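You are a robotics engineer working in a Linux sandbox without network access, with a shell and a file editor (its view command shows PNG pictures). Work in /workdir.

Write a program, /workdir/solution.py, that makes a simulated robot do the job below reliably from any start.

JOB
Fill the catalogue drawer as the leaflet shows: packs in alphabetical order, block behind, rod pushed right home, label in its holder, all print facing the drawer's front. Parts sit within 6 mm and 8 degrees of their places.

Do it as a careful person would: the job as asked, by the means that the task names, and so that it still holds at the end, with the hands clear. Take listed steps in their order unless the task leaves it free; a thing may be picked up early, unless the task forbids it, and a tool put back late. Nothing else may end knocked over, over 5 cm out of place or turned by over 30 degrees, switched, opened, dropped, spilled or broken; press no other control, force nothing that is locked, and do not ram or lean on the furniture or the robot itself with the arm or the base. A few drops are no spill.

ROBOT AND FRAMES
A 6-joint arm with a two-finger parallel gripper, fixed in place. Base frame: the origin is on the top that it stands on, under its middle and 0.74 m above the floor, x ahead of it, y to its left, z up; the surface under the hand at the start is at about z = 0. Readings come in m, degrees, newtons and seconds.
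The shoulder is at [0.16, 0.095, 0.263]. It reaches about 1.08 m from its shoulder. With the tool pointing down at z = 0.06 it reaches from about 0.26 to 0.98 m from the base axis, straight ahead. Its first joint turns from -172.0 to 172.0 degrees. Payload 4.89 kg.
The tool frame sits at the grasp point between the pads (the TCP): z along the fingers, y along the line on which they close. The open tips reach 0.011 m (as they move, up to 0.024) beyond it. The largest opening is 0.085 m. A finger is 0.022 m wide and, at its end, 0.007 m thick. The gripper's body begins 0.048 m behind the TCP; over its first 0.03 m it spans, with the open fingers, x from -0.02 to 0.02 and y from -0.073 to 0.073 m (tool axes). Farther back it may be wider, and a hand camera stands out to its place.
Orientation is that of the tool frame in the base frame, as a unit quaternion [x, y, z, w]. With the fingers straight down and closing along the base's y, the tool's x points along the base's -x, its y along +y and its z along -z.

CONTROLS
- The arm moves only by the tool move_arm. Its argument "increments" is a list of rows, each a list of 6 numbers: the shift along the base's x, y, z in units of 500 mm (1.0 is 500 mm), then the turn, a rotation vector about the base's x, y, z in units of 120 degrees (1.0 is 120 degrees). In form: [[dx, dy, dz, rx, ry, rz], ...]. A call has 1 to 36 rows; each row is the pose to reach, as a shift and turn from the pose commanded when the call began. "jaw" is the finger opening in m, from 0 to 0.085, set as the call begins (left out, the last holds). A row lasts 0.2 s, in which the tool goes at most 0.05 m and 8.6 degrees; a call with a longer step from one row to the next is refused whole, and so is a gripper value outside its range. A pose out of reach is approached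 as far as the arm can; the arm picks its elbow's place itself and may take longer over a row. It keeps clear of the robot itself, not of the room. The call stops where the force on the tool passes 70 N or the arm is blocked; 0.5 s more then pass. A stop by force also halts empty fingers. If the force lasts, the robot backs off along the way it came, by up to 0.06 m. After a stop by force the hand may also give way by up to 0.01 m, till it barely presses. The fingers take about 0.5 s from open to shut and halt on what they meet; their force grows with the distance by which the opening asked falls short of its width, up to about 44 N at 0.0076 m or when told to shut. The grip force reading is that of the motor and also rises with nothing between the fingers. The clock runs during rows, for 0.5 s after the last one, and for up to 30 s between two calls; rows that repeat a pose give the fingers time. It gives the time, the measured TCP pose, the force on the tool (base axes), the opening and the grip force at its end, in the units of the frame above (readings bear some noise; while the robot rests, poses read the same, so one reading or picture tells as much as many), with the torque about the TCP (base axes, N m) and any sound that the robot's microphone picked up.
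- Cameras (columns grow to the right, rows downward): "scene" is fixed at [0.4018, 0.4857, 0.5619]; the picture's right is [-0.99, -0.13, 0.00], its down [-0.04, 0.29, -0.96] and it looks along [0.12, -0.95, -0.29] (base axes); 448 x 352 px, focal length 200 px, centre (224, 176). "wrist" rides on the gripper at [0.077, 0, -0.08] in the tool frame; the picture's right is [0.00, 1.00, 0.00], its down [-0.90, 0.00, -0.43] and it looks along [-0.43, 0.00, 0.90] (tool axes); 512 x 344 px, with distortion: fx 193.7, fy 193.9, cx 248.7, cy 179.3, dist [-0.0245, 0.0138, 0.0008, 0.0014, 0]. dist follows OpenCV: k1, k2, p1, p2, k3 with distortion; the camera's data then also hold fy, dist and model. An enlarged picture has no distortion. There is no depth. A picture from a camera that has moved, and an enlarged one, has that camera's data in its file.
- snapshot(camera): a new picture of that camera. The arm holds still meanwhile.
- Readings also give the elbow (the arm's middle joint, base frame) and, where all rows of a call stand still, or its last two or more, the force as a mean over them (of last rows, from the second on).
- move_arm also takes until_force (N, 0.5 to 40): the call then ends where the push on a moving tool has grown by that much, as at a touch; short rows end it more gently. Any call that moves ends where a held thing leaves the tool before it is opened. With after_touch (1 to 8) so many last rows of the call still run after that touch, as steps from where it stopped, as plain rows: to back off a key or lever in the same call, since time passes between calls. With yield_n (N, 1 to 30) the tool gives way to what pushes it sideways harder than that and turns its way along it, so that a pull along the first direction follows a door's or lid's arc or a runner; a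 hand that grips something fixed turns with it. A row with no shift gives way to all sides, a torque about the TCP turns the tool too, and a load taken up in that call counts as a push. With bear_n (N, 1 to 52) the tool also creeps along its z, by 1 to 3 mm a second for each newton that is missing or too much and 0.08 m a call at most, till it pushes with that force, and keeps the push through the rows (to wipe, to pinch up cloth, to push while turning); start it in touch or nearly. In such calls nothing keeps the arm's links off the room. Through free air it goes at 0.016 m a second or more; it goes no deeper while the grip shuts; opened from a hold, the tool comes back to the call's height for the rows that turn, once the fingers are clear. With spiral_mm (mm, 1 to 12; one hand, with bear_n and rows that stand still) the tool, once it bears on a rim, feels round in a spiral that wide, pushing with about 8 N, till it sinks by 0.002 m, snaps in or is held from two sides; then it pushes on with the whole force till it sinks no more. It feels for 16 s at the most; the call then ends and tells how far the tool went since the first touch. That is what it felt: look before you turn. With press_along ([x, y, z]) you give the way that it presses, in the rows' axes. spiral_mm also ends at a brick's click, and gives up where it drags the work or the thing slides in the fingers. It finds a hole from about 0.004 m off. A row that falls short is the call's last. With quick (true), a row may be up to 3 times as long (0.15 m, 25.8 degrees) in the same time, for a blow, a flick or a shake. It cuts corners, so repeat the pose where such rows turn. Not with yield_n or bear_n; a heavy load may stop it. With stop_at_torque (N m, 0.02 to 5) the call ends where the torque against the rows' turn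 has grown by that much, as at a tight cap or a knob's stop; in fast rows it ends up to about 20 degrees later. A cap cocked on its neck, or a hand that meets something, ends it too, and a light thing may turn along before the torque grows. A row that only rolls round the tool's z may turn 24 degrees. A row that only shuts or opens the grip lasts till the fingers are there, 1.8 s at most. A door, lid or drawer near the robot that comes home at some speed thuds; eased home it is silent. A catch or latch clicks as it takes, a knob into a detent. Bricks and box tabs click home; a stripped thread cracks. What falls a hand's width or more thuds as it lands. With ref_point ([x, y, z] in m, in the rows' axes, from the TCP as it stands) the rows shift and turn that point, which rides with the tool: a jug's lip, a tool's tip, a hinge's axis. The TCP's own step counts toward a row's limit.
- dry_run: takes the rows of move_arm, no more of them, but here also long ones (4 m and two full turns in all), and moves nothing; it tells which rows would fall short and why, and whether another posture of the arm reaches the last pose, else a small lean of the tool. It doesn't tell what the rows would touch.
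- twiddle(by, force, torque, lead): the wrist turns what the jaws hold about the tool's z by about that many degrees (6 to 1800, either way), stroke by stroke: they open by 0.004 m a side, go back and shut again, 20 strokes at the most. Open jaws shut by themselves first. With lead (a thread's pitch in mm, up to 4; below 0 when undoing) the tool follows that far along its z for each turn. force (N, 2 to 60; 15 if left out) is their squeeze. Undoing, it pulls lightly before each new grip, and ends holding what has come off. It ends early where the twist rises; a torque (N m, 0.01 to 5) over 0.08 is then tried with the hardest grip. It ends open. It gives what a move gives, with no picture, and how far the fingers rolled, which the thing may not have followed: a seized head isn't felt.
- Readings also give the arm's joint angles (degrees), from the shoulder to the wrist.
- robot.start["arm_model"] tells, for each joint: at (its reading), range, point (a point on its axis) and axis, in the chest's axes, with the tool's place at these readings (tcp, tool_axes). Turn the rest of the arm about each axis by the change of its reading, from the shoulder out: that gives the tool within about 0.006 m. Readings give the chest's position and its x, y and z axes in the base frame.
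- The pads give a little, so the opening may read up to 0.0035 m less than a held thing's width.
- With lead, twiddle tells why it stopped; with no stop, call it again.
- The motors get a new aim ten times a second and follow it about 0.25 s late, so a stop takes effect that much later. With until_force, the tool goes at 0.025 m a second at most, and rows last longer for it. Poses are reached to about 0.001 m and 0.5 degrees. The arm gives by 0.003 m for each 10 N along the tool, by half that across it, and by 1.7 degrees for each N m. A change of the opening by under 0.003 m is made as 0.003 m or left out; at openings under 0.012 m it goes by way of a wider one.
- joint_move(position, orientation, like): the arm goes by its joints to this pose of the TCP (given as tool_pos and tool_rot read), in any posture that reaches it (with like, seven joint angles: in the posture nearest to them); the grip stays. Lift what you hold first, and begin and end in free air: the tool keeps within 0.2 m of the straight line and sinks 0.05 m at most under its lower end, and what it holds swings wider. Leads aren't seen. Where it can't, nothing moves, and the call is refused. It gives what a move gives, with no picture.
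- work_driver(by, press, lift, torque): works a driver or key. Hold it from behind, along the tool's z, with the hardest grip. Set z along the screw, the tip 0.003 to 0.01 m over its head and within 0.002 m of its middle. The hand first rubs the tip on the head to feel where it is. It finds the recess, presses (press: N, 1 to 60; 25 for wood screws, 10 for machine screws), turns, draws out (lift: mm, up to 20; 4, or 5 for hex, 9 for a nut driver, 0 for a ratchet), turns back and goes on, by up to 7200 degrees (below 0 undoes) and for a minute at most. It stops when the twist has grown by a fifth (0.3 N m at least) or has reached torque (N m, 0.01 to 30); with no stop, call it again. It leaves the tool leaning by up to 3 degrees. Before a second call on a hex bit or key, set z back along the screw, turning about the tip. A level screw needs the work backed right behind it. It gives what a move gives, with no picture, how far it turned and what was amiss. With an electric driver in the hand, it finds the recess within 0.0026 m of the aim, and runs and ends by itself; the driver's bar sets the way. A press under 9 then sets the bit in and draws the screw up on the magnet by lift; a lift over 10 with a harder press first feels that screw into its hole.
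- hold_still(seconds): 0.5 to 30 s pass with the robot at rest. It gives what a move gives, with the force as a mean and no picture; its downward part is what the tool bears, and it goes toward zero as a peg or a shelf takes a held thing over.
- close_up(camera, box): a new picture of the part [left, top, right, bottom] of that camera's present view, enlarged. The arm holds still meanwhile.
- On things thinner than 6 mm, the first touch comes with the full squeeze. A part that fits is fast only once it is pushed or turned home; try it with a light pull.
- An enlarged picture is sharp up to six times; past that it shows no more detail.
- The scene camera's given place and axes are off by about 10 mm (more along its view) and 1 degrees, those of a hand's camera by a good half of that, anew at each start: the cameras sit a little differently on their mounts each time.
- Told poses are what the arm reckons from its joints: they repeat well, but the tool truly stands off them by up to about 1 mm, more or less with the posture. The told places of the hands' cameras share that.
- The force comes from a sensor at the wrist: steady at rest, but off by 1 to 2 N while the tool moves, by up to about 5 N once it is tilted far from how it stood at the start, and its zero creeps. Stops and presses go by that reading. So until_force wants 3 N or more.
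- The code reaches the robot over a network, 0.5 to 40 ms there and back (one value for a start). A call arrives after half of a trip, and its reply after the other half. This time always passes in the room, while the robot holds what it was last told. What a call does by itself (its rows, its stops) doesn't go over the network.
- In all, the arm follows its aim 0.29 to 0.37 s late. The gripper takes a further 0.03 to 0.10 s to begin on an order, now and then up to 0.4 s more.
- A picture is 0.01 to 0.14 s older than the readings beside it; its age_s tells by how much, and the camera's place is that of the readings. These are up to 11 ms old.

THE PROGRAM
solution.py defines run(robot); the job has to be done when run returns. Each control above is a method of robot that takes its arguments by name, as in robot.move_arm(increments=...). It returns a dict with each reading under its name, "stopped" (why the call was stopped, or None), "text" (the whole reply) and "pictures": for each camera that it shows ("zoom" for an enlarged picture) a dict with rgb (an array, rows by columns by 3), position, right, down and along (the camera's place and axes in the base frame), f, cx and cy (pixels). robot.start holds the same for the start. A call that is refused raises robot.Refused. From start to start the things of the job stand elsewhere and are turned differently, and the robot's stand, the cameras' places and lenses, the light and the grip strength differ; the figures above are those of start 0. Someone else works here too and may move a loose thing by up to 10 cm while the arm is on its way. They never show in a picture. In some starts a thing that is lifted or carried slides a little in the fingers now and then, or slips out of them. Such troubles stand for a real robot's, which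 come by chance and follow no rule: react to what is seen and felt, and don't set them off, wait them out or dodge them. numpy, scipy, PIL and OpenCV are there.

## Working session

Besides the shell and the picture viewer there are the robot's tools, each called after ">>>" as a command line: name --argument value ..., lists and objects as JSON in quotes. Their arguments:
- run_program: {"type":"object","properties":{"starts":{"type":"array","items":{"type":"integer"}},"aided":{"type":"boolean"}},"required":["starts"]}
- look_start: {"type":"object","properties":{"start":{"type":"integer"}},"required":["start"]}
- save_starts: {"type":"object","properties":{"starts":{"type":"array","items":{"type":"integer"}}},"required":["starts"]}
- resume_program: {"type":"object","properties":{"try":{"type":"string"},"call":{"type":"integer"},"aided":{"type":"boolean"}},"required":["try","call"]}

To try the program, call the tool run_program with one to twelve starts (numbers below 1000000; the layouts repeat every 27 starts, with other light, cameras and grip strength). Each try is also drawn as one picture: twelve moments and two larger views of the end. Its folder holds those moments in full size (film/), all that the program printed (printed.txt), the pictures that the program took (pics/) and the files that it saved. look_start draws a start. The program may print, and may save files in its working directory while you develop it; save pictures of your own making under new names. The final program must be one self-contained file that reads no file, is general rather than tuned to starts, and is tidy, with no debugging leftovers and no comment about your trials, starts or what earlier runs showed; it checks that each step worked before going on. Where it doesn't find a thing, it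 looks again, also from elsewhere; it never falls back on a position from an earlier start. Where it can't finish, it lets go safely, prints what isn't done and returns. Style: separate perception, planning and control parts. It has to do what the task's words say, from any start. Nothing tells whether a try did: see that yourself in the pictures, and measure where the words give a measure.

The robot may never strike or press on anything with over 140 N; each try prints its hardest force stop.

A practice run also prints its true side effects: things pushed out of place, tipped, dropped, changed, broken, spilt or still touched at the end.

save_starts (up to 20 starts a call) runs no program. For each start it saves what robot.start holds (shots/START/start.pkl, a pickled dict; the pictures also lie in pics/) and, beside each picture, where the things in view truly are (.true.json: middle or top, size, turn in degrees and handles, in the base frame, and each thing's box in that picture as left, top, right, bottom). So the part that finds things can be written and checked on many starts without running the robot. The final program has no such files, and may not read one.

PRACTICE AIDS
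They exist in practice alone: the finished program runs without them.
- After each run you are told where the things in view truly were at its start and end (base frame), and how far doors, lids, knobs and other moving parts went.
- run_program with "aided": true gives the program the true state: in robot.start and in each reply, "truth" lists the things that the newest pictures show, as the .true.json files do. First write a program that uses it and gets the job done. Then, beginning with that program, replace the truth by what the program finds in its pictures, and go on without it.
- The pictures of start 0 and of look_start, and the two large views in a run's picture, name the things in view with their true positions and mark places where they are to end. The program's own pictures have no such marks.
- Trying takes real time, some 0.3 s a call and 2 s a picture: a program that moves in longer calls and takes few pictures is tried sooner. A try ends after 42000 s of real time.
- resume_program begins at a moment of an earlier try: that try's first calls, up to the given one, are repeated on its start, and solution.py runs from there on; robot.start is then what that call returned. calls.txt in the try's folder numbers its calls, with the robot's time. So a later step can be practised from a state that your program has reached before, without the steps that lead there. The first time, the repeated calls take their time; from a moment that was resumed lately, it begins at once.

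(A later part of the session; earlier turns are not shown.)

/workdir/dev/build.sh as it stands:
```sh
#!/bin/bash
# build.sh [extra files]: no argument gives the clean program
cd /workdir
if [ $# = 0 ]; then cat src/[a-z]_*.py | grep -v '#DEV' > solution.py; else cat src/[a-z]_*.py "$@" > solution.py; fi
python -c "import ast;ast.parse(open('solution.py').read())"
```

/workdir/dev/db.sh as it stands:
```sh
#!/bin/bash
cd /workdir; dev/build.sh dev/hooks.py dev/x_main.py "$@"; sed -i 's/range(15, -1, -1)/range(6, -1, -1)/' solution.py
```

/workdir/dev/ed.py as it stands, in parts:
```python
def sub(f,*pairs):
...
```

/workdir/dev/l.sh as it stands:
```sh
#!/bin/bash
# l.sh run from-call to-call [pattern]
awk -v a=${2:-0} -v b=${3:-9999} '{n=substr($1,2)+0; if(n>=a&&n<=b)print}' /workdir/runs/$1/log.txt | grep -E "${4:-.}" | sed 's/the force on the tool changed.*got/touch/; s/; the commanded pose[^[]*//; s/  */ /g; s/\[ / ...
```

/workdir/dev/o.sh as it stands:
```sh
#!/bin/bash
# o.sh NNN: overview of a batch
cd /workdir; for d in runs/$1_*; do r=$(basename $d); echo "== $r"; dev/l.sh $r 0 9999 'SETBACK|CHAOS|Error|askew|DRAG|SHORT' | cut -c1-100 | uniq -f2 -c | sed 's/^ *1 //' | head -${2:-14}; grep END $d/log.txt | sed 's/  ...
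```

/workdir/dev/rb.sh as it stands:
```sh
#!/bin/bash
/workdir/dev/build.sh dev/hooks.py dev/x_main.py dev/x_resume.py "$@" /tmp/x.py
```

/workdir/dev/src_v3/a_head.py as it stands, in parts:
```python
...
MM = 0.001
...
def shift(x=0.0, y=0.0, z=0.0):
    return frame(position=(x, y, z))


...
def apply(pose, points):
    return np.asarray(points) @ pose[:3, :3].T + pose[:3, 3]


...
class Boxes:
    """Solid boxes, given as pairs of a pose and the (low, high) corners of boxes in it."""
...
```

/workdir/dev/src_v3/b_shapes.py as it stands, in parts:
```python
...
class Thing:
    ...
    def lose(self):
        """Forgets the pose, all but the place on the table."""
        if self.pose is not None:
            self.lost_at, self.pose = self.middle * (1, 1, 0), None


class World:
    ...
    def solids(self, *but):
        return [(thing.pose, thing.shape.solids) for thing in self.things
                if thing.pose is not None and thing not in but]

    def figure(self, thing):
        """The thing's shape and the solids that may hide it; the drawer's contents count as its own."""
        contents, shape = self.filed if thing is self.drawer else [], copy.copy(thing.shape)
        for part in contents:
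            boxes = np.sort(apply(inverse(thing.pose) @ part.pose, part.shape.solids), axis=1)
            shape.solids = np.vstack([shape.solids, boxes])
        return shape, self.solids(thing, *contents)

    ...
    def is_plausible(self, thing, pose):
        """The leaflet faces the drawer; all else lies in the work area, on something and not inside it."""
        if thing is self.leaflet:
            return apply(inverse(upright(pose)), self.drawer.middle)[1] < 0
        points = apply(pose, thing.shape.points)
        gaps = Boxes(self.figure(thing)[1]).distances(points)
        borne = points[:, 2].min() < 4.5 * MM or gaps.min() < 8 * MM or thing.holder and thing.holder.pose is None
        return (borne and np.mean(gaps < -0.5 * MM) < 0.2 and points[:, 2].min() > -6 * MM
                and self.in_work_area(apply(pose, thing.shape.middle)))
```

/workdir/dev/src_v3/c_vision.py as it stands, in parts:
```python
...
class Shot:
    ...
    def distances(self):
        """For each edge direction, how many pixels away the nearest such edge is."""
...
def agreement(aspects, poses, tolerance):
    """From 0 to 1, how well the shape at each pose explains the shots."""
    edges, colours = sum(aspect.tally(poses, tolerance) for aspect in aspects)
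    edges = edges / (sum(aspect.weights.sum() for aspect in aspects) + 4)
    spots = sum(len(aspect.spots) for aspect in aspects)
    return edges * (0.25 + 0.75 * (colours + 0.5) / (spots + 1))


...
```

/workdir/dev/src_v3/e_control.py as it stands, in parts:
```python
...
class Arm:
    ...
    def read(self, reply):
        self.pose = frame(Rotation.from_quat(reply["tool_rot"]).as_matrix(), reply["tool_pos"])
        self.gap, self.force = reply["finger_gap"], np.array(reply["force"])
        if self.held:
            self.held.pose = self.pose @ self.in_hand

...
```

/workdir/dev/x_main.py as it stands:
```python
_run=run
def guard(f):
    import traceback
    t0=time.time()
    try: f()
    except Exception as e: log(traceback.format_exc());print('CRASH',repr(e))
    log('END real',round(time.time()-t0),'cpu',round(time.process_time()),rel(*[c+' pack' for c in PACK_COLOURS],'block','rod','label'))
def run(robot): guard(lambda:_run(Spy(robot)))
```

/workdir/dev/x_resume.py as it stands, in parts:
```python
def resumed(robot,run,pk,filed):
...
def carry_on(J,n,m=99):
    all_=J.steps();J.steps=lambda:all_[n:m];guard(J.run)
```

```bash
cd /workdir && dev/o.sh 054 8 | cut -c1-220; ls runs/054_start143 | grep -v -E '^(s|v)[0-9]'; tail -5 runs/054_start143/log.txt | cut -c1-200; tail -3 runs/054_start143/calls.txt | cut -c1-200; cat runs/054_start143/printed.txt; tail -3 runs/054_start146/log.txt | cut -c1-200; free -g; nproc
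```

```text
== 054_start135
[346 686] END real 908 cpu 74 R[-1.2 30.7 52. ] R[0.4 54.7 52. ] R[-0.1 80.7 52. ] R[0.5 105.7 52. ] R[1.1 129.7 52. ] R[0.7 153.7 54. ] y-180.0 t0 R[0. 77.7 17. ] y0.0 t3 R[-1.6 -2.3 81. ] y-1.0 t0
== 054_start136
[202 355] SETBACK the rod is not where it was
[370 670] END real 834 cpu 75 R[-2.4 30.5 52. ] R[-0.6 54.5 52. ] R[0.2 78.7 52. ] R[-0. 103. 52.] R[0.5 132.3 52. ] R[-0.6 156.8 54. ] y-180.0 t0 R[-1. 77.9 17. ] y0.0 t1 R[-0.5 -2.2 81. ] y-1.0 t0
== 054_start137
[347 713] END real 902 cpu 73 R[0. 33. 52.] R[-0.9 56.6 52. ] R[-0.3 82.7 52. ] R[-0.4 105.7 52. ] R[-0.8 130.1 52. ] R[0.1 154.8 54. ] y-180.0 t0 R[-0.8 78.3 17. ] y0.0 t1 R[-0.4 -1.6 81. ]
== 054_start138
[370 743] END real 945 cpu 73 R[-0.1 32.5 52. ] R[1. 56.3 52. ] R[1.3 80.4 52. ] R[0.2 104.1 52. ] R[0.8 131.4 52. ] R[0.1 156. 54. ] R[0.4 78.6 17. ] y0.0 t2 R[0.4 -1.9 81. ]
== 054_start139
[361 714] END real 874 cpu 72 R[-0.6 31.1 52. ] R[0.4 55.2 52. ] R[-1.1 80.5 52. ] y1.0 t0 R[-1. 104.3 52. ] y1.0 t0 R[-0.4 129.3 52. ] y1.0 t0 R[-1.6 153.6 54. ] y1.0 t0 R[-0.4 78.6 16. ] y1.0 t1 R[-0.1 -2.1 81. ]
== 054_start140
      3 [22 15] SETBACK the arm finds no free way
[432 855] END real 1122 cpu 137 R[0.6 32.6 52. ] R[0.9 56.6 52. ] R[-0.8 80.7 52. ] R[-0.5 106.8 52. ] R[-1.2 131.8 52. ] R[0.1 155.8 54. ] R[0.1 78.7 17. ] y0.0 t1 R[-0.1 -1.4 81. ]
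== 054_start141
[82 134] SETBACK the red pack slipped out of the fingers
     11 [134 222] SETBACK the red pack met something on its way in
[411 667] END real 964 cpu 79 R[-0. 57.7 52. ] y9.0 t0 R[-368. 175.9 46. ] y-62.0 t0 R[5. -90.1 46. ] y179.0 t0 R[-240.8 -7.6 46. ] y146.0 t0 R[-343.1 313.7 46. ] y-22.0 t0 R[-171.5 210.7 48. ] y-51.0 t0 R[186.3 -160.3 2
== 054_start142
[149 273] SETBACK the blue pack slipped out of the fingers
      2 [279 527] SETBACK the rod slipped out of the fingers
[506 963] END real 1066 cpu 94 R[0.9 32.8 52. ] R[-0.3 57.1 52. ] R[-1.5 81.4 52. ] R[-0.5 105.6 52. ] R[0.2 130.6 52. ] R[-1.9 154.6 54. ] R[-0.4 78.6 17. ] y0.0 t1 R[-0.5 -1.2 81. ]
== 054_start143
== 054_start144
[367 749] END real 976 cpu 73 R[-1.8 31.5 52. ] R[0.5 55.7 52. ] R[-0.2 80.7 52. ] R[-1. 105.7 52. ] R[0.4 129.9 52. ] R[-1.3 153.8 54. ] y-180.0 t0 R[-0.1 78.7 17. ] y0.0 t1 R[-0.4 -2.5 81. ]
== 054_start145
[146 270] SETBACK the blue pack slipped out of the fingers
[383 755] END real 938 cpu 76 R[-0.3 31.6 52. ] R[-0.6 55.7 52. ] R[-0.1 79.1 52. ] R[-0.4 103.2 52. ] R[-1. 132.9 52. ] R[-1.3 157. 54. ] y-180.0 t0 R[-0.1 79.1 17. ] y0.0 t10 R[-0.8 -2.5 81. ]
== 054_start146
calls.txt
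film
film.png
log.txt
pics
printed.txt
solution.py
[69 102] accept label [0.71 0.71 0.49] [ 141.47 -287.52   22.  ] 166.4 T[ 142. -287.   22.] y166.0 t0
[69 102] STEP (0,) cpu 35
[72 105] accept red pack [0.65 0.51] [ 260.7  -335.68   45.99] -84.7 T[ 261. -335.   46.] y-85.0 t0
[75 113] gripped red pack 0.0236 [-1.4  1.   1.8] [-0.43  0.15 -0.15  0.16  0.01 -0.23]
[80 120] accept drawer [0.62] [ 570.72 -305.19   48.59] -153.3 T[ 570. -305.   48.] y-153.0 t0
79 119.8 s move_arm
80 119.8 s close_up
81 120.1 s close_up
[70 96] accept red pack [0.71 0.58] [322.59 242.27  45.98] 80.4 T[323. 242.  46.] y81.0 t0
[73 104] gripped red pack 0.0236 [ 0.3 -0.2 -0.3] [ 0.09 -0.43  0.54 -0.16  0.02 -0.07]
[78 112] accept drawer [0.72] [248.94 454.09  49.08] -14.8 T[250. 454.  48.] y-15.0 t0
               total        used        free      shared  buff/cache   available
Mem:               3           0           2           0           0           3
Swap:              0           0           0
2
```

```bash
cd /workdir && cat src/c_vision.py; dmesg 2>/dev/null | grep -i -E 'kill|oom' | tail -4 | cut -c1-250
```

```text
# ============================================================================
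# Perception
# ============================================================================

# Mean and spread of log brightness, log red/green and log blue/green, against the table's.
MATERIALS = {
    "table": ((-0.10, 0.00, 0.00), (0.30, 0.025, 0.04)),
    "grey": ((-0.40, -0.12, 0.22), (0.70, 0.035, 0.05)),
    "red": ((-0.55, 0.62, 0.06), (0.35, 0.14, 0.06)),
    "yellow": ((-0.15, 0.05, -0.68), (0.40, 0.04, 0.17)),
    "green": ((-0.35, -0.55, -0.23), (0.25, 0.12, 0.06)),
    "blue": ((-0.85, -0.37, 0.54), (0.40, 0.10, 0.11)),
    "purple": ((-0.38, 0.23, 0.66), (0.35, 0.07, 0.14)),
    "cards": ((0.27, -0.07, 0.06), (0.22, 0.02, 0.03)),
    "paper": ((0.28, -0.09, 0.13), (0.22, 0.025, 0.04)),
    "walnut": ((-0.95, 0.16, 0.03), (0.30, 0.08, 0.06)),
    "brass": ((-0.65, 0.18, -0.60), (0.55, 0.10, 0.25)),
    "front": ((-0.45, 0.25, -0.27), (0.22, 0.04, 0.07)),
    "oak": ((-0.12, 0.09, -0.10), (0.28, 0.03, 0.04)),
    "brown": ((-0.87, 0.18, -0.12), (0.33, 0.045, 0.075)),
}
MATERIAL_INDEX = {name: index for index, name in enumerate(MATERIALS)}
DIRECTIONS = 12

# Ways to slip between the pads: the spans of a twist with z downward, search steps, and a bonus for the likely ones.
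PART_SLIPS = (((0.003, 0.001, 0.0012, 0, 0.015, 0.008), 4, 0.06), ((0.002, 0.001, 0.009, 0, 0.012, 0.008), 8, 0.05),
              ((0.002, 0.001, 0.0045, 0.15, 0, 0), 6, 0), ((0.012, 0.001, 0.009, 0, 0.25, 0.008), 12, 0))
ROD_SLIPS = (((0.0015, 0.001, 0.0012, 0, 0.015, 0.008), 4, 0.14), ((0.0015, 0.001, 0.003, 0, 0.15, 0.008), 12, 0.07),
             ((0.012, 0.001, 0.001, 0, 0.15, 0.008), 12, 0))


def hidden(points, eye, solids):
    """Which of the points lie behind one of the boxes, seen from the eye."""
    covered = np.zeros(len(points), bool)
    for pose, boxes in solids:
        back = inverse(pose)
        origin = apply(back, eye)
        rate = 1 / (apply(back, points) - origin + 1e-12)[:, None, :]
        near, far = (boxes[:, 0] + 1e-4 - origin) * rate, (boxes[:, 1] - 1e-4 - origin) * rate
        enter, leave = np.minimum(near, far).max(2), np.maximum(near, far).min(2)
        covered |= (np.maximum(enter, 0) < np.minimum(leave, 1)).any(1)
    return covered


class Lens:
    """The hand camera: its place on the tool, the true offset from that place, its colour cast."""

    def __init__(self, picture, tool):
        self.f, self.centre = picture["f"], np.array([picture["cx"], picture["cy"]])
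        self.size = np.array(picture["rgb"].shape[1::-1])
        self.mounts = [inverse(tool) @ self.told_pose(picture)]
        self.offset = np.eye(4)
        self.table_tone = np.zeros(3)

    @staticmethod
    def told_pose(picture):
        axes = np.array([picture["right"], picture["down"], picture["along"]]).T
        return frame(Rotation.from_matrix(axes).as_matrix(), picture["position"])

    @property
    def mount(self):
        return from_twist(np.mean([to_twist(mount) for mount in self.mounts[-12:]], axis=0)) @ self.offset

    def window(self, tool, points, border=0.012):
        """The part of the camera's view that holds these points, as a box for a close-up."""
        local = apply(inverse(tool @ self.mount), points)
        depth = np.maximum(local[:, 2:], 0.02)
        pixels = local[:, :2] / depth * self.f + self.centre
        low = np.clip((pixels - border * self.f / depth).min(0), 0, self.size)
        high = np.clip((pixels + border * self.f / depth).max(0), 0, self.size)
        half = self.size / 2 * np.clip(((high - low) / self.size).max(), 0.25, 1)
        middle = np.clip((low + high) / 2, half, self.size - half)
        return [int(round(value)) for value in np.r_[middle - half, middle + half]]

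    def learn_table(self, shots):
        """The table is the commonest warm colour in view."""
        tones = np.vstack([shot.tone[::4, ::4].reshape(-1, 3) for shot in shots])
        tones = tones[tones[:, 0] > np.percentile(tones[:, 0], 35)]
        warmth = tones[:, 1] - tones[:, 2]
        self.table_tone = np.median(tones[warmth > np.mean(np.percentile(warmth, [4, 90]))], axis=0)


class Shot:
    """One picture of the hand camera, free of distortion, with the hand's state at that time."""

    def __init__(self, picture, lens, tool, gap):
        self.lens, self.told, self.tool = lens, lens.told_pose(picture), tool
        self.hand = hand_shape(gap)
        self.f, self.centre = picture["f"], np.array([picture["cx"], picture["cy"]]) - 0.5
        rgb = np.asarray(picture["rgb"], np.float32)
        self.size = np.array(rgb.shape[1::-1])
        if picture.get("dist") is not None:
            given = np.array([[self.f, 0, self.centre[0]], [0, picture["fy"], self.centre[1]], [0, 0, 1]])
            square = given.copy()
            square[1, 1] = self.f
            maps = cv2.initUndistortRectifyMap(given, np.array(picture["dist"], float), None, square,
                                               tuple(self.size.tolist()), cv2.CV_32FC1)
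            rgb = cv2.remap(rgb, *maps, cv2.INTER_CUBIC, borderMode=cv2.BORDER_REPLICATE).clip(0)
        self.rgb = cv2.GaussianBlur(rgb, (0, 0), 0.6)
        self.tone = self.tone_of(self.rgb)
        self._distances = self._beliefs = None

    @staticmethod
    def tone_of(rgb):
        red, green, blue = np.moveaxis(np.log(rgb + 8), -1, 0)
        return np.stack([(red + green + blue) / 3, red - green, blue - green], axis=-1)

    @property
    def eye(self):
        return self.told @ self.lens.offset

    def project(self, points):
        local = apply(inverse(self.eye), points)
        return local[..., :2] / np.maximum(local[..., 2:], 1e-3) * self.f + self.centre

    def shows(self, points, solids=()):
        pixels = self.project(points)
        inside = np.all((pixels > 3) & (pixels < self.size - 4), axis=1)
        inside[inside] = ~hidden(points[inside], self.eye[:3, 3], [*solids, (self.tool, self.hand.solids)])
        return inside

    def mask(self, solids):
        """1 where the picture shows neither the hand nor one of the boxes."""
        free = np.ones(self.size[::-1], np.float32)
        for pose, boxes in [*solids, (self.tool, self.hand.solids)]:
            for box in boxes:
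                corners = apply(pose, list(itertools.product(*box.T)))
                corners[:, 2] = corners[:, 2].clip(0)
                if apply(inverse(self.eye), corners)[:, 2].min() > 0.01:
                    cv2.fillConvexPoly(free, cv2.convexHull(np.int32(self.project(corners).round())), 0)
        return cv2.erode(free, np.ones((3, 3)))

    @property
    def distances(self):
        """For each edge direction, how many pixels away the nearest such edge is."""
        if self._distances is None:
            tone = cv2.GaussianBlur(self.tone, (0, 0), 0.7) * np.float32([1, 1.6, 1.3])
            across, down = cv2.Scharr(tone, -1, 1, 0) / 32, cv2.Scharr(tone, -1, 0, 1) / 32
            xx, yy, xy = (across ** 2).sum(2), (down ** 2).sum(2), (across * down).sum(2)
            angle = 0.5 * np.arctan2(cv2.blur(2 * xy, (3, 3)), cv2.blur(xx - yy, (3, 3)))
            strength = np.sqrt(xx + yy)
            grain = cv2.medianBlur(np.clip(strength * 4000, 0, 255).astype(np.uint8), 31) / 4000
            strength = np.minimum(1000 * strength / np.clip(2 * grain, 0.012, 0.035), 30000)
            edges = cv2.Canny((strength * np.cos(angle)).astype(np.int16), (strength * np.sin(angle)).astype(np.int16),
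                              1000, 1900, L2gradient=True) > 0
            turns = np.arange(DIRECTIONS) * np.pi / DIRECTIONS
            self._distances = np.array([
                cv2.distanceTransform(np.uint8(~(edges & (np.abs(np.sin(angle - a)) < 0.3))), cv2.DIST_L2, 3)
                for a in turns]).clip(0, 1000)
        return self._distances

    @property
    def beliefs(self):
        """For each material, how well each pixel's colour agrees with it, from 0 to 1."""
        if self._beliefs is None:
            tone = self.tone - self.lens.table_tone.astype(np.float32)
            odds = np.array([(1 + (((tone - np.float32(mean)) / np.float32(spread)) ** 2).sum(2) / 6) ** -4.5
                             / np.float32(np.prod(spread)) for mean, spread in MATERIALS.values()])
            self._beliefs = np.sqrt(odds / odds.max(0))
        return self._beliefs


class Aspect:
    """What one shot can show of a shape near a given pose."""

    def __init__(self, shot, shape, pose, solids, most=None):
        self.shot = shot
        eye = apply(inverse(pose), shot.eye[:3, 3])
        outward = unit(np.cross(shape.tangents, shape.points - eye))
        points = shape.points + outward * shape.radii[:, None]
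        solids = [*solids, (pose, shape.solids)]
        chosen = np.arange(len(points))[::1 + len(points) // (3 * most) if most else 1]
        chosen = chosen[shot.shows(apply(pose, points[chosen]), solids)]
        self.points, self.tangents, self.glossy = points[chosen], shape.tangents[chosen], shape.glossy[chosen]
        self.weights = np.linalg.norm(np.cross(self.tangents, unit(self.points - eye)), axis=1)
        seen = shot.shows(apply(pose, shape.spots), solids)
        if shape.is_sheet and abs(unit(eye - shape.middle)[1]) < 0.15:
            seen &= shape.spots[:, 1] == 0
        self.spots = shape.spots[seen]
        self.materials = np.array([MATERIAL_INDEX[name] for name in shape.materials], int)[seen]
        self.scale = shot.f / np.linalg.norm(eye - shape.middle)

    def _pixels(self, views, points):
        local = views[:, :3, :3] @ points.T + views[:, :3, 3:]
        return local[:, :2] / np.maximum(local[:, 2:], 1e-3) * self.shot.f + self.shot.centre[:, None]

    def _cells(self, pixels):
        cells = np.clip(pixels + 0.5, 0, self.shot.size[:, None] - 1).astype(int)
        return cells[:, 1], cells[:, 0]

    def tally(self, poses, tolerance):
        """For each pose: the sums of agreement with the picture's edges and with its colours."""
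        views = inverse(self.shot.eye) @ poses
        pixels = self._pixels(views, self.points)
        run = self._pixels(views, self.points + MM * self.tangents) - pixels
        direction = np.rint(np.arctan2(run[:, 0], -run[:, 1]) / np.pi * DIRECTIONS).astype(int) % DIRECTIONS
        distance = self.shot.distances[(direction, *self._cells(pixels))]
        edges = np.maximum(0, 1 - distance / (2 + tolerance * self.scale)) @ self.weights
        colours = self.shot.beliefs[(self.materials, *self._cells(self._pixels(views, self.spots)))].sum(1)
        return np.array([edges, colours])

    def measure(self, pose, reach):
        """For each outline point: the way in pixels to the nearest edge, its weight, its rate per twist."""
        view = inverse(self.shot.eye) @ pose
        local = apply(view, self.points)
        pixels = self._pixels(view[None], self.points)[0].T
        along = unit(self._pixels(view[None], self.points + 0.1 * MM * self.tangents)[0].T - pixels)
        normal = along[:, ::-1] * (1, -1)
        steps = np.arange(-np.ceil(reach) - 1.5, np.ceil(reach) + 1.6, 0.5)
        grid = (pixels[:, None, None] + normal[:, None, None] * steps[:, None, None]
                + along[:, None, None] * np.linspace(-2.4, 2.4, 5)[:, None]).reshape(len(pixels), -1, 2)
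        strip = cv2.remap(self.shot.rgb, grid.astype(np.float32), None, cv2.INTER_CUBIC, borderMode=cv2.BORDER_REPLICATE)
        strip = strip.reshape(len(pixels), len(steps), -1, 3).mean(2).clip(0)
        plain = np.linalg.norm(strip[:, 2:] - strip[:, :-2], axis=2) / (strip.mean((1, 2))[:, None] + 40)
        tone = Shot.tone_of(strip)
        tinted = np.linalg.norm((tone[:, 2:] - tone[:, :-2])[..., 1:], axis=2)
        slope = np.where(self.glossy[:, None], tinted, plain)
        before, here, after = slope[:, :-2], slope[:, 1:-1], slope[:, 2:]
        offsets = steps[2:-2] + np.clip(0.25 * (after - before) / (2 * here - before - after + 1e-9), -0.25, 0.25)
        firmness = here ** 2 / (here ** 2 + 0.04 ** 2 + (0.25 * slope.max(1, keepdims=True)) ** 2)
        merit = ((here >= before) & (here > after)) * firmness * np.exp(-1.5 * (offsets / reach) ** 2)
        rows, best = np.arange(len(pixels)), merit.argmax(1)
        pull = np.c_[normal, -(normal * local[:, :2]).sum(1) / local[:, 2]] * (self.shot.f / local[:, 2:])
        pull = pull @ view[:3, :3]
        return offsets[rows, best], merit[rows, best] * self.weights, np.c_[pull, np.cross(self.points, pull)]


def agreement(aspects, poses, tolerance):
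    """From 0 to 1, how well the shape at each pose explains the shots."""
    edges, colours = sum(aspect.tally(poses, tolerance) for aspect in aspects)
    edges = edges / (sum(aspect.weights.sum() for aspect in aspects) + 4)
    spots = sum(len(aspect.spots) for aspect in aspects)
    return edges * (0.25 + 0.75 * (colours + 0.5) / (spots + 1))


def likeness(shots, shape, pose, solids=(), tolerance=0):
    return agreement([Aspect(shot, shape, pose, solids) for shot in shots], pose[None], tolerance)[0]


def search(shots, shape, seeds, spans, solids=(), keep=3, steps=5, finest=0):
    """Coarse-to-fine search near each (pose, pivot) seed.

    spans tell how far the pose may be off, as a twist about the pivot, a frame on the shape.
    Returns the best (agreement, pose, pivot) of the most promising seeds, best first.
    """
    spans = np.array(spans, float)
    lever = np.r_[1, 1, 1, [shape.radius] * 3]
    first = max((spans * lever).max() / steps, 0.4 * MM)
    counts = np.ceil(spans * lever / first - 1e-9).astype(int)
    grid = np.array(list(itertools.product(*[range(-n, n + 1) for n in counts]))) * spans / np.maximum(counts, 1)
    around = np.array(list(itertools.product(*[(-1, 0, 1) if n else (0,) for n in counts]))) / lever

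    def rank(aspects, pose, pivot, twists, tolerance):
        moves = np.tile(np.eye(4), (len(twists), 1, 1))
        moves[:, :3, :3], moves[:, :3, 3] = Rotation.from_rotvec(twists[:, 3:]).as_matrix(), twists[:, :3]
        poses = pose @ pivot @ moves @ inverse(pivot)
        scores = agreement(aspects, poses, tolerance)
        order = np.argsort(-scores)[:3 * steps]
        return scores[order[0]], poses[order[0]], twists[order]

    def aspects_at(pose, most):
        return [Aspect(shot, shape, pose, solids, most) for shot in shots]

    rough = [(*rank(aspects_at(pose, 70), pose, pivot, grid, first), pose, pivot) for pose, pivot in seeds]
    found = []
    for _, best, twists, pose, pivot in sorted(rough, key=lambda entry: -entry[0])[:keep]:
        aspects, step = aspects_at(best, 200), first
        while step > max(finest, 0.8 / max(aspect.scale for aspect in aspects)):
            step /= 2
            twists = np.unique((twists[:, None] + around * step).reshape(-1, 6).round(7), axis=0)
            _, best, twists = rank(aspects, pose, pivot, twists, step)
        found.append((likeness(shots, shape, best, solids), best, pivot))
    return sorted(found, key=lambda entry: -entry[0])


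def evidence(shot, shape, pose, solids, reach):
    """Normal equations for a twist of the pose that lays the outline on the shot's edges."""
    aspect = Aspect(shot, shape, pose, solids)
    if not len(aspect.points):
        return np.zeros((6, 6)), np.zeros(6)
    offsets, weights, rates = aspect.measure(pose, reach)
    weighted = rates.T * weights / 0.6 ** 2
    return weighted @ rates, weighted @ offsets


def refine(shots, shape, pose, pivot, spreads, solids=()):
    """The pose to a fraction of a pixel; spreads bound each part of a twist about the pivot."""
    carry = adjoint(pivot) * np.array(spreads)
    total = np.zeros(6)
    for reach in (3.0, 2.5, 2.0, 1.5, 1.5, 1.2, 1.2):
        parts = [evidence(shot, shape, pose, solids, reach) for shot in shots]
        matrix, vector = sum(part[0] for part in parts), sum(part[1] for part in parts)
        step = np.linalg.solve(carry.T @ matrix @ carry + np.eye(6), carry.T @ vector - total)
        total += step
        pose = pose @ pivot @ from_twist(step * spreads) @ inverse(pivot)
    return pose


def fit_in_hand(shots, shape, in_hand, slips):
    """How the shape sits in the tool frame after the slip that explains the shots best, and how well it does."""
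    tool, fits = shots[0].tool, []
    pivot = inverse(in_hand) @ shift(z=0.018) @ turn("y", bearing(-tool[2, [2, 0]]))
    for spans, steps, favour in slips:
        pose = search(shots, shape, [(tool @ in_hand, pivot)], spans, steps=steps)[0][1]
        pose = refine(shots, shape, pose, pivot, [0.002, 0.0005, 0.001, 0.005, 0.01, 0.005])
        fits.append((inverse(tool) @ pose, likeness(shots, shape, pose), favour))
    return max(fits, key=lambda fit: fit[1] + fit[2])[:2]


def on_table(way, angle):
    return np.array([way, way, 0, 0, 0, np.radians(angle)])


def calibrate_on_fingers(shot):
    """Shifts the camera on its mount till the pads are seen where they are."""
    lens = shot.lens
    seen = search([shot], shot.hand, [(shot.tool, np.eye(4))], [0.022, 0.016, 0.026, 0, 0, 0])[0][1]
    seen = refine([shot], shot.hand, seen, np.eye(4), [0.01] * 3 + [0.005] * 3)
    lens.offset = inverse(shot.told) @ shot.tool @ inverse(seen) @ shot.eye


def calibrate_on_thing(fingers, shots, shape, pose, solids):
    """Sets the camera's offset so that a thing is seen at one place on the table from all sides.

    Returns that pose, or None if the shots do not agree on one.
    """
    lens, links, pivot = fingers.lens, [], frame(position=shape.middle)

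    def link(shot, figure, seen, screens, play):
        middle = frame(position=figure.middle)
        seen = refine([shot], figure, seen, middle, [0.004] * 3 + [0.015] * 3, screens)
        weight = evidence(shot, figure, seen, screens, 1.2)[0]
        slack = adjoint(middle) * np.repeat(play, 3)
        links.append((shot, inverse(shot.eye) @ seen, np.linalg.solve(np.eye(6) + weight @ slack @ slack.T, weight)))
        return likeness([shot], figure, seen, screens)

    link(fingers, fingers.hand, fingers.tool, (), (0.2 * MM, 0.01))
    for shot in shots:
        seen = search([shot], shape, [(pose, pivot)], [0.012, 0.012, 0.004, 0, 0, 0.04], solids)[0][1]
        if link(shot, shape, seen, solids, (0.4 * MM, 0.002)) < 0.25:
            return None
    spreads = np.array([0.01] * 3 + [0.012] * 3 + [0.1, 0.1, 0.0005, 0.001, 0.001, 1])
    offset, total = lens.offset, np.r_[to_twist(lens.offset), np.zeros(6)]
    for softness in (1e6, 1e3, 100, 30, 30, 30):
        matrix, vector = np.diag(spreads ** -2), -total / spreads ** 2
        for shot, view, weight in links:
            rate = np.c_[-adjoint(inverse(view)), np.eye(6) * (shot is not fingers)]
            error = to_twist(inverse(shot.tool if shot is fingers else pose) @ shot.told @ offset @ view)
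            weight = weight / (1 + error @ weight @ error / softness)
            matrix, vector = matrix + rate.T @ weight @ rate, vector + rate.T @ weight @ error
        step = np.linalg.solve(matrix, vector)
        offset, pose, total = offset @ from_twist(step[:6]), pose @ from_twist(step[6:]), total + step
    misses = [apply(shot.told @ offset @ view - pose, shape.middle)[:2] for shot, view, _ in links[1:]]
    log('calibration', tw(offset), np.linalg.norm(misses, axis=1) * 1000)  #DEV
    if np.linalg.norm(misses, axis=1).max() > 2.5 * MM:
        return None
    lens.offset = offset
    return pose


def colour_votes(shots, thing, height, screens):
    """Places at this height, how strongly the shots show the thing's colours there, and how well they see them."""
    cell, corner, cells = 0.01, np.array([-0.3, -1.15]), (150, 230)
    plane = np.array([[cell, 0, corner[0]], [0, cell, corner[1]], [0, 0, height], [0, 0, 1]])
    places = np.dstack([*np.meshgrid(*map(np.arange, cells)), np.ones(cells[::-1])]) @ plane[:3].T
    votes = voters = 0
    for shot in shots:
        free = shot.mask(screens)
        layers = np.dstack([free] + [free * shot.beliefs[MATERIAL_INDEX[mark]] ** 2 for mark in thing.marks])
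        camera = np.array([[shot.f, 0, shot.centre[0]], [0, shot.f, shot.centre[1]], [0, 0, 1]])
        layers = cv2.warpPerspective(cv2.blur(layers, (5, 5)), camera @ inverse(shot.eye)[:3] @ plane, cells,
                                     flags=cv2.WARP_INVERSE_MAP | cv2.INTER_LINEAR)
        layers = cv2.GaussianBlur(layers, (0, 0), (0.01 + thing.shape.radius / 6) / cell)
        local = apply(inverse(shot.eye), places)
        say = layers[..., 0] * (local[..., 2] > 0) * (0.55 / np.linalg.norm(local, axis=2)) ** 3
        votes += say * np.prod(layers[..., 1:] / (layers[..., :1] + 0.05), axis=2).clip(0) ** (0.5 / len(thing.marks))
        voters += say
    return places, votes, voters


def colour_peaks(shots, thing, world, height, screens, count):
    """The likeliest places of the thing by its colours; those near where it was lost count for more."""
    places, votes, voters = colour_votes(shots, thing, height, screens)
    score = votes / (voters + 0.3) * world.in_work_area(places)
    if thing.lost_at is not None:
        score /= 1 + np.linalg.norm(places - thing.lost_at, axis=2) / 0.15
    peaks = []
    for _ in range(count):
        peaks.append(places.reshape(-1, 3)[score.argmax()])
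        score[np.linalg.norm(places - peaks[-1], axis=2) < 0.03 + 0.4 * thing.shape.radius] = -1
    return peaks


def colour_centre(shots, thing, world, near):
    """The point in space, not far from this one, where all the shots show the thing's colours."""
    layers = [colour_votes(shots, thing, height, ())[:2] for height in np.arange(0, 0.125, 0.01)]
    places, votes = map(np.array, zip(*layers))
    votes *= world.in_work_area(places) & (np.linalg.norm((places - near)[..., :2], axis=-1) < 0.06)
    return places.reshape(-1, 3)[votes.argmax()]


def best_shots(shots, place, solids, count=3):
    """The nearest shots that have this place in view."""
    near = place + 0.03 * np.vstack([np.eye(3), -np.eye(3)[:2]])
    showing = [shot for shot in shots if shot.shows(near, solids).sum() >= 2]
    return sorted(showing, key=lambda shot: np.linalg.norm(shot.eye[:3, 3] - place))[:count]


def level_pivot(shape, pose):
    """A frame on the shape, at its middle, whose z points up when the shape has this pose."""
    return inverse(pose) @ shift(*apply(pose, shape.middle)) @ turn("z", bearing(pose[:3, 0]))


def search_round(shots, shape, place, stances, solids):
    """Searches all headings of a shape that rests near this place."""
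    seeds = []
    for stance, heading in itertools.product(stances, range(0, 360, 30)):
        pose = shift(*place[:2]) @ turn("z", heading) @ shift(*-apply(stance, shape.middle)[:2]) @ stance
        seeds.append((pose, level_pivot(shape, pose)))
    return search(shots, shape, seeds, on_table(0.012 + 0.4 * shape.radius, 15), solids, keep=3 + len(stances))


def search_askew(shots, shape, place, slants, solids):
    """The best poses of a shape whose middle is near this place, at any of these slants and any heading."""
    seeds, way = [], 0.012 + 0.35 * shape.radius
    for slant, heading in itertools.product(slants, range(0, 360, 30)):
        pose = turn("z", heading) @ slant @ frame(position=-shape.middle)
        pose = shift(*place[:2], max(place[2], way / 2 - apply(pose, shape.points)[:, 2].min())) @ pose
        seeds.append((pose, level_pivot(shape, pose)))
    found = search(shots, shape, seeds, [way, way, way / 2, 0, 0, 0.26], solids, keep=30, steps=3, finest=way / 8)
    return fit_freely(shots, shape, fit_freely(shots, shape, [pose for _, pose, _ in found], solids), solids)


def fit_freely(shots, shape, poses, solids):
    """The best fits near these poses when the shape may lean and rise."""
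    rolls = bool(shape.corners[-1, 2] > 0.01)
    spans = np.array([0.008, 0.008, 0.008, 0.16 * rolls, 0.16, 0.16])
    seeds = [(pose, frame(position=shape.middle)) for pose in poses]
    found = search(shots, shape, seeds, spans, solids, keep=8, steps=2)
    return [refine(shots, shape, pose, pivot, spans / 4 + 1e-5, solids) for _, pose, pivot in found[:4]]


def find(shots, thing, world, stances, count=5):
    """Likely poses of a thing that may rest anywhere on the table, the likeliest first."""
    found, (shape, solids) = [], world.figure(thing)
    for peak in colour_peaks(shots, thing, world, apply(stances[0], shape.middle)[2], solids, count):
        showing = best_shots(shots, peak, solids)
        found += search_round(showing, shape, peak, stances, solids) if showing else []
    poses = []
    for _, pose, _ in sorted(found, key=lambda entry: -entry[0]):
        if world.is_plausible(thing, pose) and all(
                np.linalg.norm(apply(pose - other, thing.shape.middle)) > 0.04 for other in poses):
            poses.append(pose)
    return poses


def stripe_shows(shot, pose):
    """Whether the label shows the red stripe of its printed side where this pose has it."""
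    if unit(apply(inverse(pose), shot.eye[:3, 3]))[1] > -0.12:
        return False
    grid = np.array([[(x, -1, z) for x in range(-24, 25, 3)] for z in np.arange(24, 33, 0.5)]) * MM
    redness = cv2.remap(shot.tone[..., 1], np.float32(shot.project(apply(pose, grid))), None, cv2.INTER_LINEAR)
    return np.median(redness.max(0)) - shot.lens.table_tone[1] > 0.35
```

```bash
cd /workdir && dev/l.sh 054_start141 72 135 | head -40; cat dev/ed.py dev/lib.py dev/mont.py; cat dev/x_resume.py
```

```text
[72 109] accept red pack [0.65 0.56] [283.33 -324.26 46.03] -161.7 T[283. -324. 46.] y-162.0 t0
[75 118] gripped red pack 0.0235 [-0.1 -0.1 1.1] [0.36 -0.34 -0.51 0.23 0.03 -0.05]
[80 124] accept drawer [0.44] [510.56 -312.93 48.79] -146.2 T[510. -313. 48.] y-146.0 t0
[81 124] hand red pack 0.69 [-0.37 -1.11 -0.57 -0.67 -0.21 0. ] gap 0.0235 [504.82 -303.82 169.56] nom [504.75 -304.68 170. ] T[504. -304. 169.] y-146.0 t13
[82 134] STOP row 10: the held thing left the tool[0.4, -0.9, 1.4] [0.5094, -0.312, 0.1835] 0.0
[82 134] SOUND heard: thud
[82 134] SETBACK the red pack slipped out of the fingers
[89 144] accept red pack [0.65 0.65 0.63] [736.47 -391.73 46.02] -156.6 T[490. -284. 54.] y-148.0 t18
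[98 156] accept3 red pack [0.51 0.42] [736.79 -391.15 46.51] -156.5 T[490. -284. 54.] y-148.0 t18
[101 162] accept red pack [0.59 0.58] [737. -391.69 45.99] 23.4 T[490. -284. 54.] y-148.0 t18
[104 164] accept red pack [0.59 0.54] [737.01 -391.7 45.98] 23.3 T[490. -284. 54.] y-148.0 t18
[107 172] gripped red pack 0.0235 [1.2 -0.5 0.3] [0.26 -0.55 -0.06 0.13 -0.11 -0.21]
[113 184] accept drawer [0.51] [510.61 -312.07 48.51] -146.1 T[510. -313. 48.] y-146.0 t0
[114 184] hand red pack 0.49 [-0.28 0.72 0.89 0.57 0.29 0.05] gap 0.0235 [505.28 -304.85 169.8 ] nom [504.99 -304.51 168.98] T[490. -284. 54.] y-148.0 t18
[115 189] STOP row 14: touch [0.8, -0.6, -1.3] [0.5095, -0.3107, 0.1696] 0.024
[115 189] lowered [0. 0.] True 72.4
[117 192] STOP row 7: touch [0.6, -0.3, -0.7] [0.5109, -0.3075, 0.1687] 0.0235
[117 192] lowered [-2.5 0. ] True 71.5
[119 195] STOP row 8: touch [0.8, -2.0, 2.1] [0.5072, -0.3109, 0.1678] 0.0235
[119 195] lowered [2.5 0. ] True 70.6
[121 198] STOP row 7: touch [0.6, -1.8, 1.5] [0.5075, -0.3073, 0.1682] 0.024
[121 198] lowered [0. -1.8] True 71.0
[123 202] STOP row 7: touch [0.0, -0.4, -0.2] [0.5094, -0.3059, 0.168] 0.024
[123 202] lowered [-2.5 -1.8] True 70.8
[125 205] STOP row 8: touch [0.7, -1.5, -0.9] [0.5054, -0.3086, 0.1678] 0.024
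[125 205] lowered [2.5 -1.8] True 70.6
[127 209] STOP row 8: touch [0.6, -1.0, 1.6] [0.5127, -0.3055, 0.1676] 0.024
[127 209] lowered [-5. 0.] True 70.4
[129 212] STOP row 8: touch [-0.1, -2.2, 2.8] [0.5044, -0.3118, 0.1672] 0.024
[129 212] lowered [5. 0.] True 70.0
[131 216] STOP row 9: touch [0.5, -1.8, 1.0] [0.5114, -0.3048, 0.1671] 0.0235
[131 216] lowered [-5. -1.8] True 69.9
[133 220] STOP row 9: touch [0.2, -1.2, 1.1] [0.5033, -0.3104, 0.1671] 0.0235
[133 220] lowered [5. -1.8] True 69.9
[134 222] SETBACK the red pack met something on its way in
def sub(f,*pairs):
    f='/workdir/'+f;s=open(f).read()
    for a,b in pairs:
        if isinstance(a,tuple):
            i=s.index(a[0]);j=s.index(a[1],i) if a[1] else len(s);s=s[:i]+b+s[j:]
        else:
            assert s.count(a)==1,(f,a,s.count(a));s=s.replace(a,b)
    open(f,'w').write(s)
import pickle,glob,re,time,os,json
def source(parts):
    return ''.join(open(f).read() for f in sorted(glob.glob('/workdir/src/[%s]_*.py'%parts)))
src=source(os.environ.get('PARTS','abcd'))
if '#MAT#' in src: src=src.replace('#MAT#','\n'.join(f'"{m}":((0,0,0),(1,1,1)),' for m in 'table red yellow green blue purple cards paper walnut brass front oak brown kraft'.split()))
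exec(src)
np.set_printoptions(precision=2,suppress=True,linewidth=200)
NAMES={'drawer':'oak catalogue drawer','block':'follower block','rod':'brass card rod','rod rest':'rod rest','label':'drawer label','label stand':'slotted label stand','leaflet':'catalogue leaflet',**{f'{c} pack':f'{c} card pack' for c in PACK_COLOURS}}
def true_pose(th,TR):
    t=TR.get(NAMES.get(th.name))
    if t is None: return None
    P=shift(*t['centre'][:2])@turn('z',t['yaw'])
    if th.name=='drawer': return P@shift(y=-.0777)
    if th.name=='leaflet': P=P@shift(y=-.096)
    if th.name=='rod': return P@turn('z',90)@th.stances[t['centre'][2]<.01]
    return P@th.stances[0]
def load(run):
    d=pickle.load(open(run+'/data.pkl','rb'));TR={}
    for x in d:
        for t in x['truth']: TR[t['name']]=t
    lens=Lens(d[1]['pic'],d[1]['tool']);S=[]
    for x in d[1:]:
        s=Shot(x['pic'],lens,x['tool'],x['gap']);s.tag=x['tag'];S.append(s);lens.mounts.append(inverse(s.tool)@s.told)
    lens.learn_table([s for s in S if s.tag=='sweep'])
    return lens,S,TR
def tw(P): x=to_twist(P);return np.r_[x[:3]*1000,np.degrees(x[3:])]
def draw(shot,items,solids=(),k=1):
    im=cv2.resize(np.clip(shot.rgb,0,255).astype('u1'),None,fx=k,fy=k,interpolation=cv2.INTER_CUBIC)
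    for shape,pose in items:
        if pose is None: continue
        a=Aspect(shot,shape,pose,solids)
        for u in (shot.project(apply(pose,a.points))+.5)*k-.5: cv2.circle(im,tuple(np.round(u*16).astype(int)),8,(0,255,0),-1,cv2.LINE_AA,4)
    return im
def save(T,cols,name='/workdir/pics/m.png'):
    h=max(t.shape[0] for t in T);w=max(t.shape[1] for t in T)
    T=[np.pad(t,((0,h-t.shape[0]),(0,w-t.shape[1]),(0,0))) for t in T];T+=[T[0]*0]*(-len(T)%cols)
    cv2.imwrite(name,np.vstack([np.hstack(T[i:i+cols]) for i in range(0,len(T),cols)])[...,::-1])
RUNS=['/workdir/runs/007_start0']+[os.path.dirname(f) for f in sorted(glob.glob('/workdir/runs/009*/data.pkl'))]
def layout(k):
    TR={}
    for f in glob.glob(f'/workdir/shots/{k}/pics/*.true.json'):
        j=json.load(open(f))
        for t in (j if isinstance(j,list) else j['things']): TR[t['name']]=t
    return TR
def shot_of(f,late=None):
    d=pickle.load(open(f,'rb'));lens=Lens(pickle.load(open(sorted(glob.glob(os.path.dirname(f)+'/s*.pkl'))[0],'rb'))['pic'],d['tool'])
    e=pickle.load(open(late or sorted(glob.glob(os.path.dirname(f)+'/s*.pkl'))[-1],'rb'));lens.offset=e['offset'];lens.table_tone=e['tone']
    W=World()
    for t in W.things: t.pose=d['poses'].get(t.name)
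    s=Shot(d['pic'],lens,d['tool'],d['gap']);s.d=d
    return s,W
def state(run,n,filed=0):
    s,W=shot_of(f'/workdir/runs/{run}/s{n:03d}.pkl');k=int(run.split('start')[1])%27
    W.filed=[*W.packs,W.block,W.rod,W.label][:filed];W.table=ConvexHull([np.array(t['centre'][:2]) for t in layout(k).values()]+[np.zeros(2)]).equations
    return s,W,Planner(W,Kinematics(pickle.load(open(f'/workdir/shots/{k}/start.pkl','rb'))))
import sys,numpy as np
from PIL import Image
# mont.py out cols rot scale files...
out,cols,rot,sc=sys.argv[1],int(sys.argv[2]),int(sys.argv[3]),float(sys.argv[4]); F=sys.argv[5:]
from PIL import ImageDraw
I=[Image.open(f).convert('RGB').rotate(rot,expand=True) for f in F]
I=[i.resize((int(i.width*sc),int(i.height*sc)),Image.LANCZOS) for i in I]
w=max(i.width for i in I);h=max(i.height for i in I)
M=Image.new('RGB',(w*cols,h*((len(I)+cols-1)//cols)))
for k,i in enumerate(I):
    ImageDraw.Draw(i).text((2,2),F[k].split('/')[-1][:-4],fill=(255,0,255))
    M.paste(i,(k%cols*w,k//cols*h))
M.save(out)
def resumed(robot,run,pk,filed):
    import glob
    robot=Spy(robot);k=int(run.split('start')[1])
    d=pickle.load(open(f'/workdir/runs/{run}/s{pk:03d}.pkl','rb'))
    first=next(x for x in (pickle.load(open(f,'rb')) for f in sorted(glob.glob(f'/workdir/runs/*_start{k}/s00[23].pkl'))) if x['pic'].get('dist') is not None)
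    robot.start={**pickle.load(open(f'/workdir/shots/{k%27}/start.pkl','rb')),**robot.start,'pictures':{'wrist':first['pic']}}
    J=Job(robot);J.scout.lens.mounts=[inverse(first['tool'])@Lens.told_pose(first['pic'])];J.scout.lens.offset=d['offset'];J.scout.lens.table_tone=d['tone'];W=J.world
    for t in W.things: t.pose=d['poses'][t.name]
    W.filed=[*W.packs,W.block,W.rod,W.label][:filed]
    e=next(x for x in (pickle.load(open(f,'rb')) for f in sorted(glob.glob(f'/workdir/runs/*_start{k}/s03*.pkl'))[::-1]))
    W.table=ConvexHull([apply(e['poses'][t.name],t.shape.middle)[:2] for t in W.things if e['poses'][t.name] is not None]).equations
    return J
def carry_on(J,n,m=99):
    all_=J.steps();J.steps=lambda:all_[n:m];guard(J.run)
```

```bash
cd /workdir && cat > /tmp/e.py <<'E'
exec(open('/workdir/dev/ed.py').read())
sub('src/c_vision.py',("        scores = agreement(aspects, poses, tolerance)\n","        scores = np.concatenate([agreement(aspects, poses[at:at + 400], tolerance) for at in range(0, len(poses), 400)])\n"))
sub('src/b_shapes.py',("""        points = apply(pose, thing.shape.points)
        gaps = Boxes(self.figure(thing)[1]).distances(points)
""","""        points, others = apply(pose, thing.shape.points), Boxes(self.figure(thing)[1])
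        gaps, core = others.distances(points), others.distances(apply(pose, thing.shape.solids.mean(1)))[0]
"""),("""        return (borne and np.mean(gaps < -0.5 * MM) < 0.2 and points[:, 2].min() > -6 * MM
""","""        return (borne and np.mean(gaps < -0.5 * MM) < 0.2 and core > -2 * MM and points[:, 2].min() > -6 * MM
"""))
sub('dev/x_main.py',("'cpu',round(time.process_time()),rel","'cpu',round(time.process_time()),'MB',__import__('resource').getrusage(0).ru_maxrss//1024,rel"))
E
python /tmp/e.py; cat > /tmp/x.py <<'E'
def run(robot):
    J=resumed(robot,'054_start141',81,0); r=J.world.packs[0]; r.pose=shift(z=-.06)@r.pose; r.lose(); carry_on(J,3,5)
E
dev/rb.sh; dev/l.sh 054_start140 0 40 | head -20
```

```text
[0 0] STEP survey cpu 0
[22 15] SETBACK the arm finds no free way
[22 15] SETBACK the arm finds no free way
[22 15] SETBACK the arm finds no free way
[28 25] accept drawer [0.58 0.21 0.11] [330.52 430.17 47.74] 92.0 T[330. 431. 48.] y92.0 t0
[34 37] accept blue pack [0.76 0.75 0.73] [219.72 557.91 46. ] 165.4 T[220. 558. 46.] y165.0 t0
```

>>> resume_program --try "054_start141" --call 82 --aided true

```text
start 141: the program crashed; ended at 134 s after 0 calls; force stops 0; side effects: none; picture: runs/055_start141/film.png
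truly, at the start (base frame, m): oak catalogue drawer middle [0.51, -0.313, 0.048], turned -146.0 degrees; red card pack middle [0.283, -0.324, 0.046], turned -162.0 degrees; yellow card pack middle [0.86, -0.16, 0.046], turned 155.0 degrees; green card pack middle [0.737, -0.392, 0.046], turned -157.0 degrees; blue card pack middle [0.648, -0.09, 0.046], turned 3.0 degrees; purple card pack middle [0.923, -0.285, 0.046], turned -165.0 degrees; follower block middle [0.724, -0.306, 0.048], turned 166.0 degrees; brass card rod middle [0.215, -0.225, 0.02], turned -74.0 degrees; drawer label middle [0.176, -0.326, 0.022], turned 173.0 degrees; rod rest middle [0.215, -0.226, 0.012], turned -164.0 degrees
truly, at the end (base frame, m): oak catalogue drawer middle [0.51, -0.313, 0.048], turned -146.0 degrees; red card pack middle [0.49, -0.284, 0.054], turned -148.0 degrees; yellow card pack middle [0.86, -0.16, 0.046], turned 155.0 degrees; green card pack middle [0.737, -0.392, 0.046], turned -157.0 degrees; blue card pack middle [0.648, -0.09, 0.046], turned 3.0 degrees; purple card pack middle [0.923, -0.285, 0.046], turned -165.0 degrees; follower block middle [0.724, -0.306, 0.048], turned 166.0 degrees; brass card rod middle [0.215, -0.225, 0.02], turned -74.0 degrees; drawer label middle [0.176, -0.326, 0.022], turned 173.0 degrees; catalogue leaflet middle [0.507, -0.584, 0.133], turned -175.0 degrees; rod rest middle [0.215, -0.226, 0.012], turned -164.0 degrees; slotted label stand middle [0.176, -0.326, 0.007], turned 173.0 degrees
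Traceback (most recent call last):
  File "solution.py", line 2422, in run
    J=resumed(robot,'054_start141',81,0); r=J.world.packs[0]; r.pose=shift(z=-.06)@r.pose; r.lose(); carry_on(J,3,5)
  File "solution.py", line 2411, in resumed
    first=next(x for x in (pickle.load(open(f,'rb')) for f in sorted(glob.glob(f'/workdir/runs/*_start{k}/s00[23].pkl'))) if x['pic'].get('dist') is not None)
StopIteration
```

```bash
cd /workdir && ls runs/054_start141/s00*; sed -i 's/s00\[23\]/s00[2-9]/' dev/x_resume.py; dev/rb.sh
```

```text
runs/054_start141/s004.pkl
runs/054_start141/s007.pkl
```

>>> resume_program --try "054_start141" --call 82 --aided true

```text
start 141: the program ran to its end; ended at 277 s after 70 calls; force stops 0; side effects: none; picture: runs/056_start141/film.png
truly, at the start (base frame, m): oak catalogue drawer middle [0.51, -0.313, 0.048], turned -146.0 degrees; red card pack middle [0.283, -0.324, 0.046], turned -162.0 degrees; yellow card pack middle [0.86, -0.16, 0.046], turned 155.0 degrees; green card pack middle [0.737, -0.392, 0.046], turned -157.0 degrees; blue card pack middle [0.648, -0.09, 0.046], turned 3.0 degrees; purple card pack middle [0.923, -0.285, 0.046], turned -165.0 degrees; follower block middle [0.724, -0.306, 0.048], turned 166.0 degrees; brass card rod middle [0.215, -0.225, 0.02], turned -74.0 degrees; drawer label middle [0.176, -0.326, 0.022], turned 173.0 degrees; rod rest middle [0.215, -0.226, 0.012], turned -164.0 degrees
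truly, at the end (base frame, m): oak catalogue drawer middle [0.51, -0.313, 0.048], turned -146.0 degrees; red card pack middle [0.483, -0.274, 0.052], turned -146.0 degrees; yellow card pack middle [0.498, -0.295, 0.052], turned -146.0 degrees; green card pack middle [0.737, -0.392, 0.046], turned -157.0 degrees; blue card pack middle [0.648, -0.09, 0.046], turned 3.0 degrees; purple card pack middle [0.923, -0.285, 0.046], turned -165.0 degrees; follower block middle [0.724, -0.306, 0.048], turned 166.0 degrees; brass card rod middle [0.215, -0.225, 0.02], turned -74.0 degrees; drawer label middle [0.176, -0.326, 0.022], turned 173.0 degrees; catalogue leaflet middle [0.507, -0.584, 0.133], turned -175.0 degrees; rod rest middle [0.215, -0.226, 0.012], turned -164.0 degrees; slotted label stand middle [0.176, -0.326, 0.007], turned 173.0 degrees
The drawer is filled.
```

```bash
cd /workdir && sed -i 's/range(6, -1, -1)/range(11, -1, -1)/' dev/db.sh; dev/db.sh; grep END runs/056_start141/log.txt | cut -c1-60
```

```text
[70 277] END real 154 cpu 75 MB 448 R[ 0.6 30.3 52. ] y0.0 t
```

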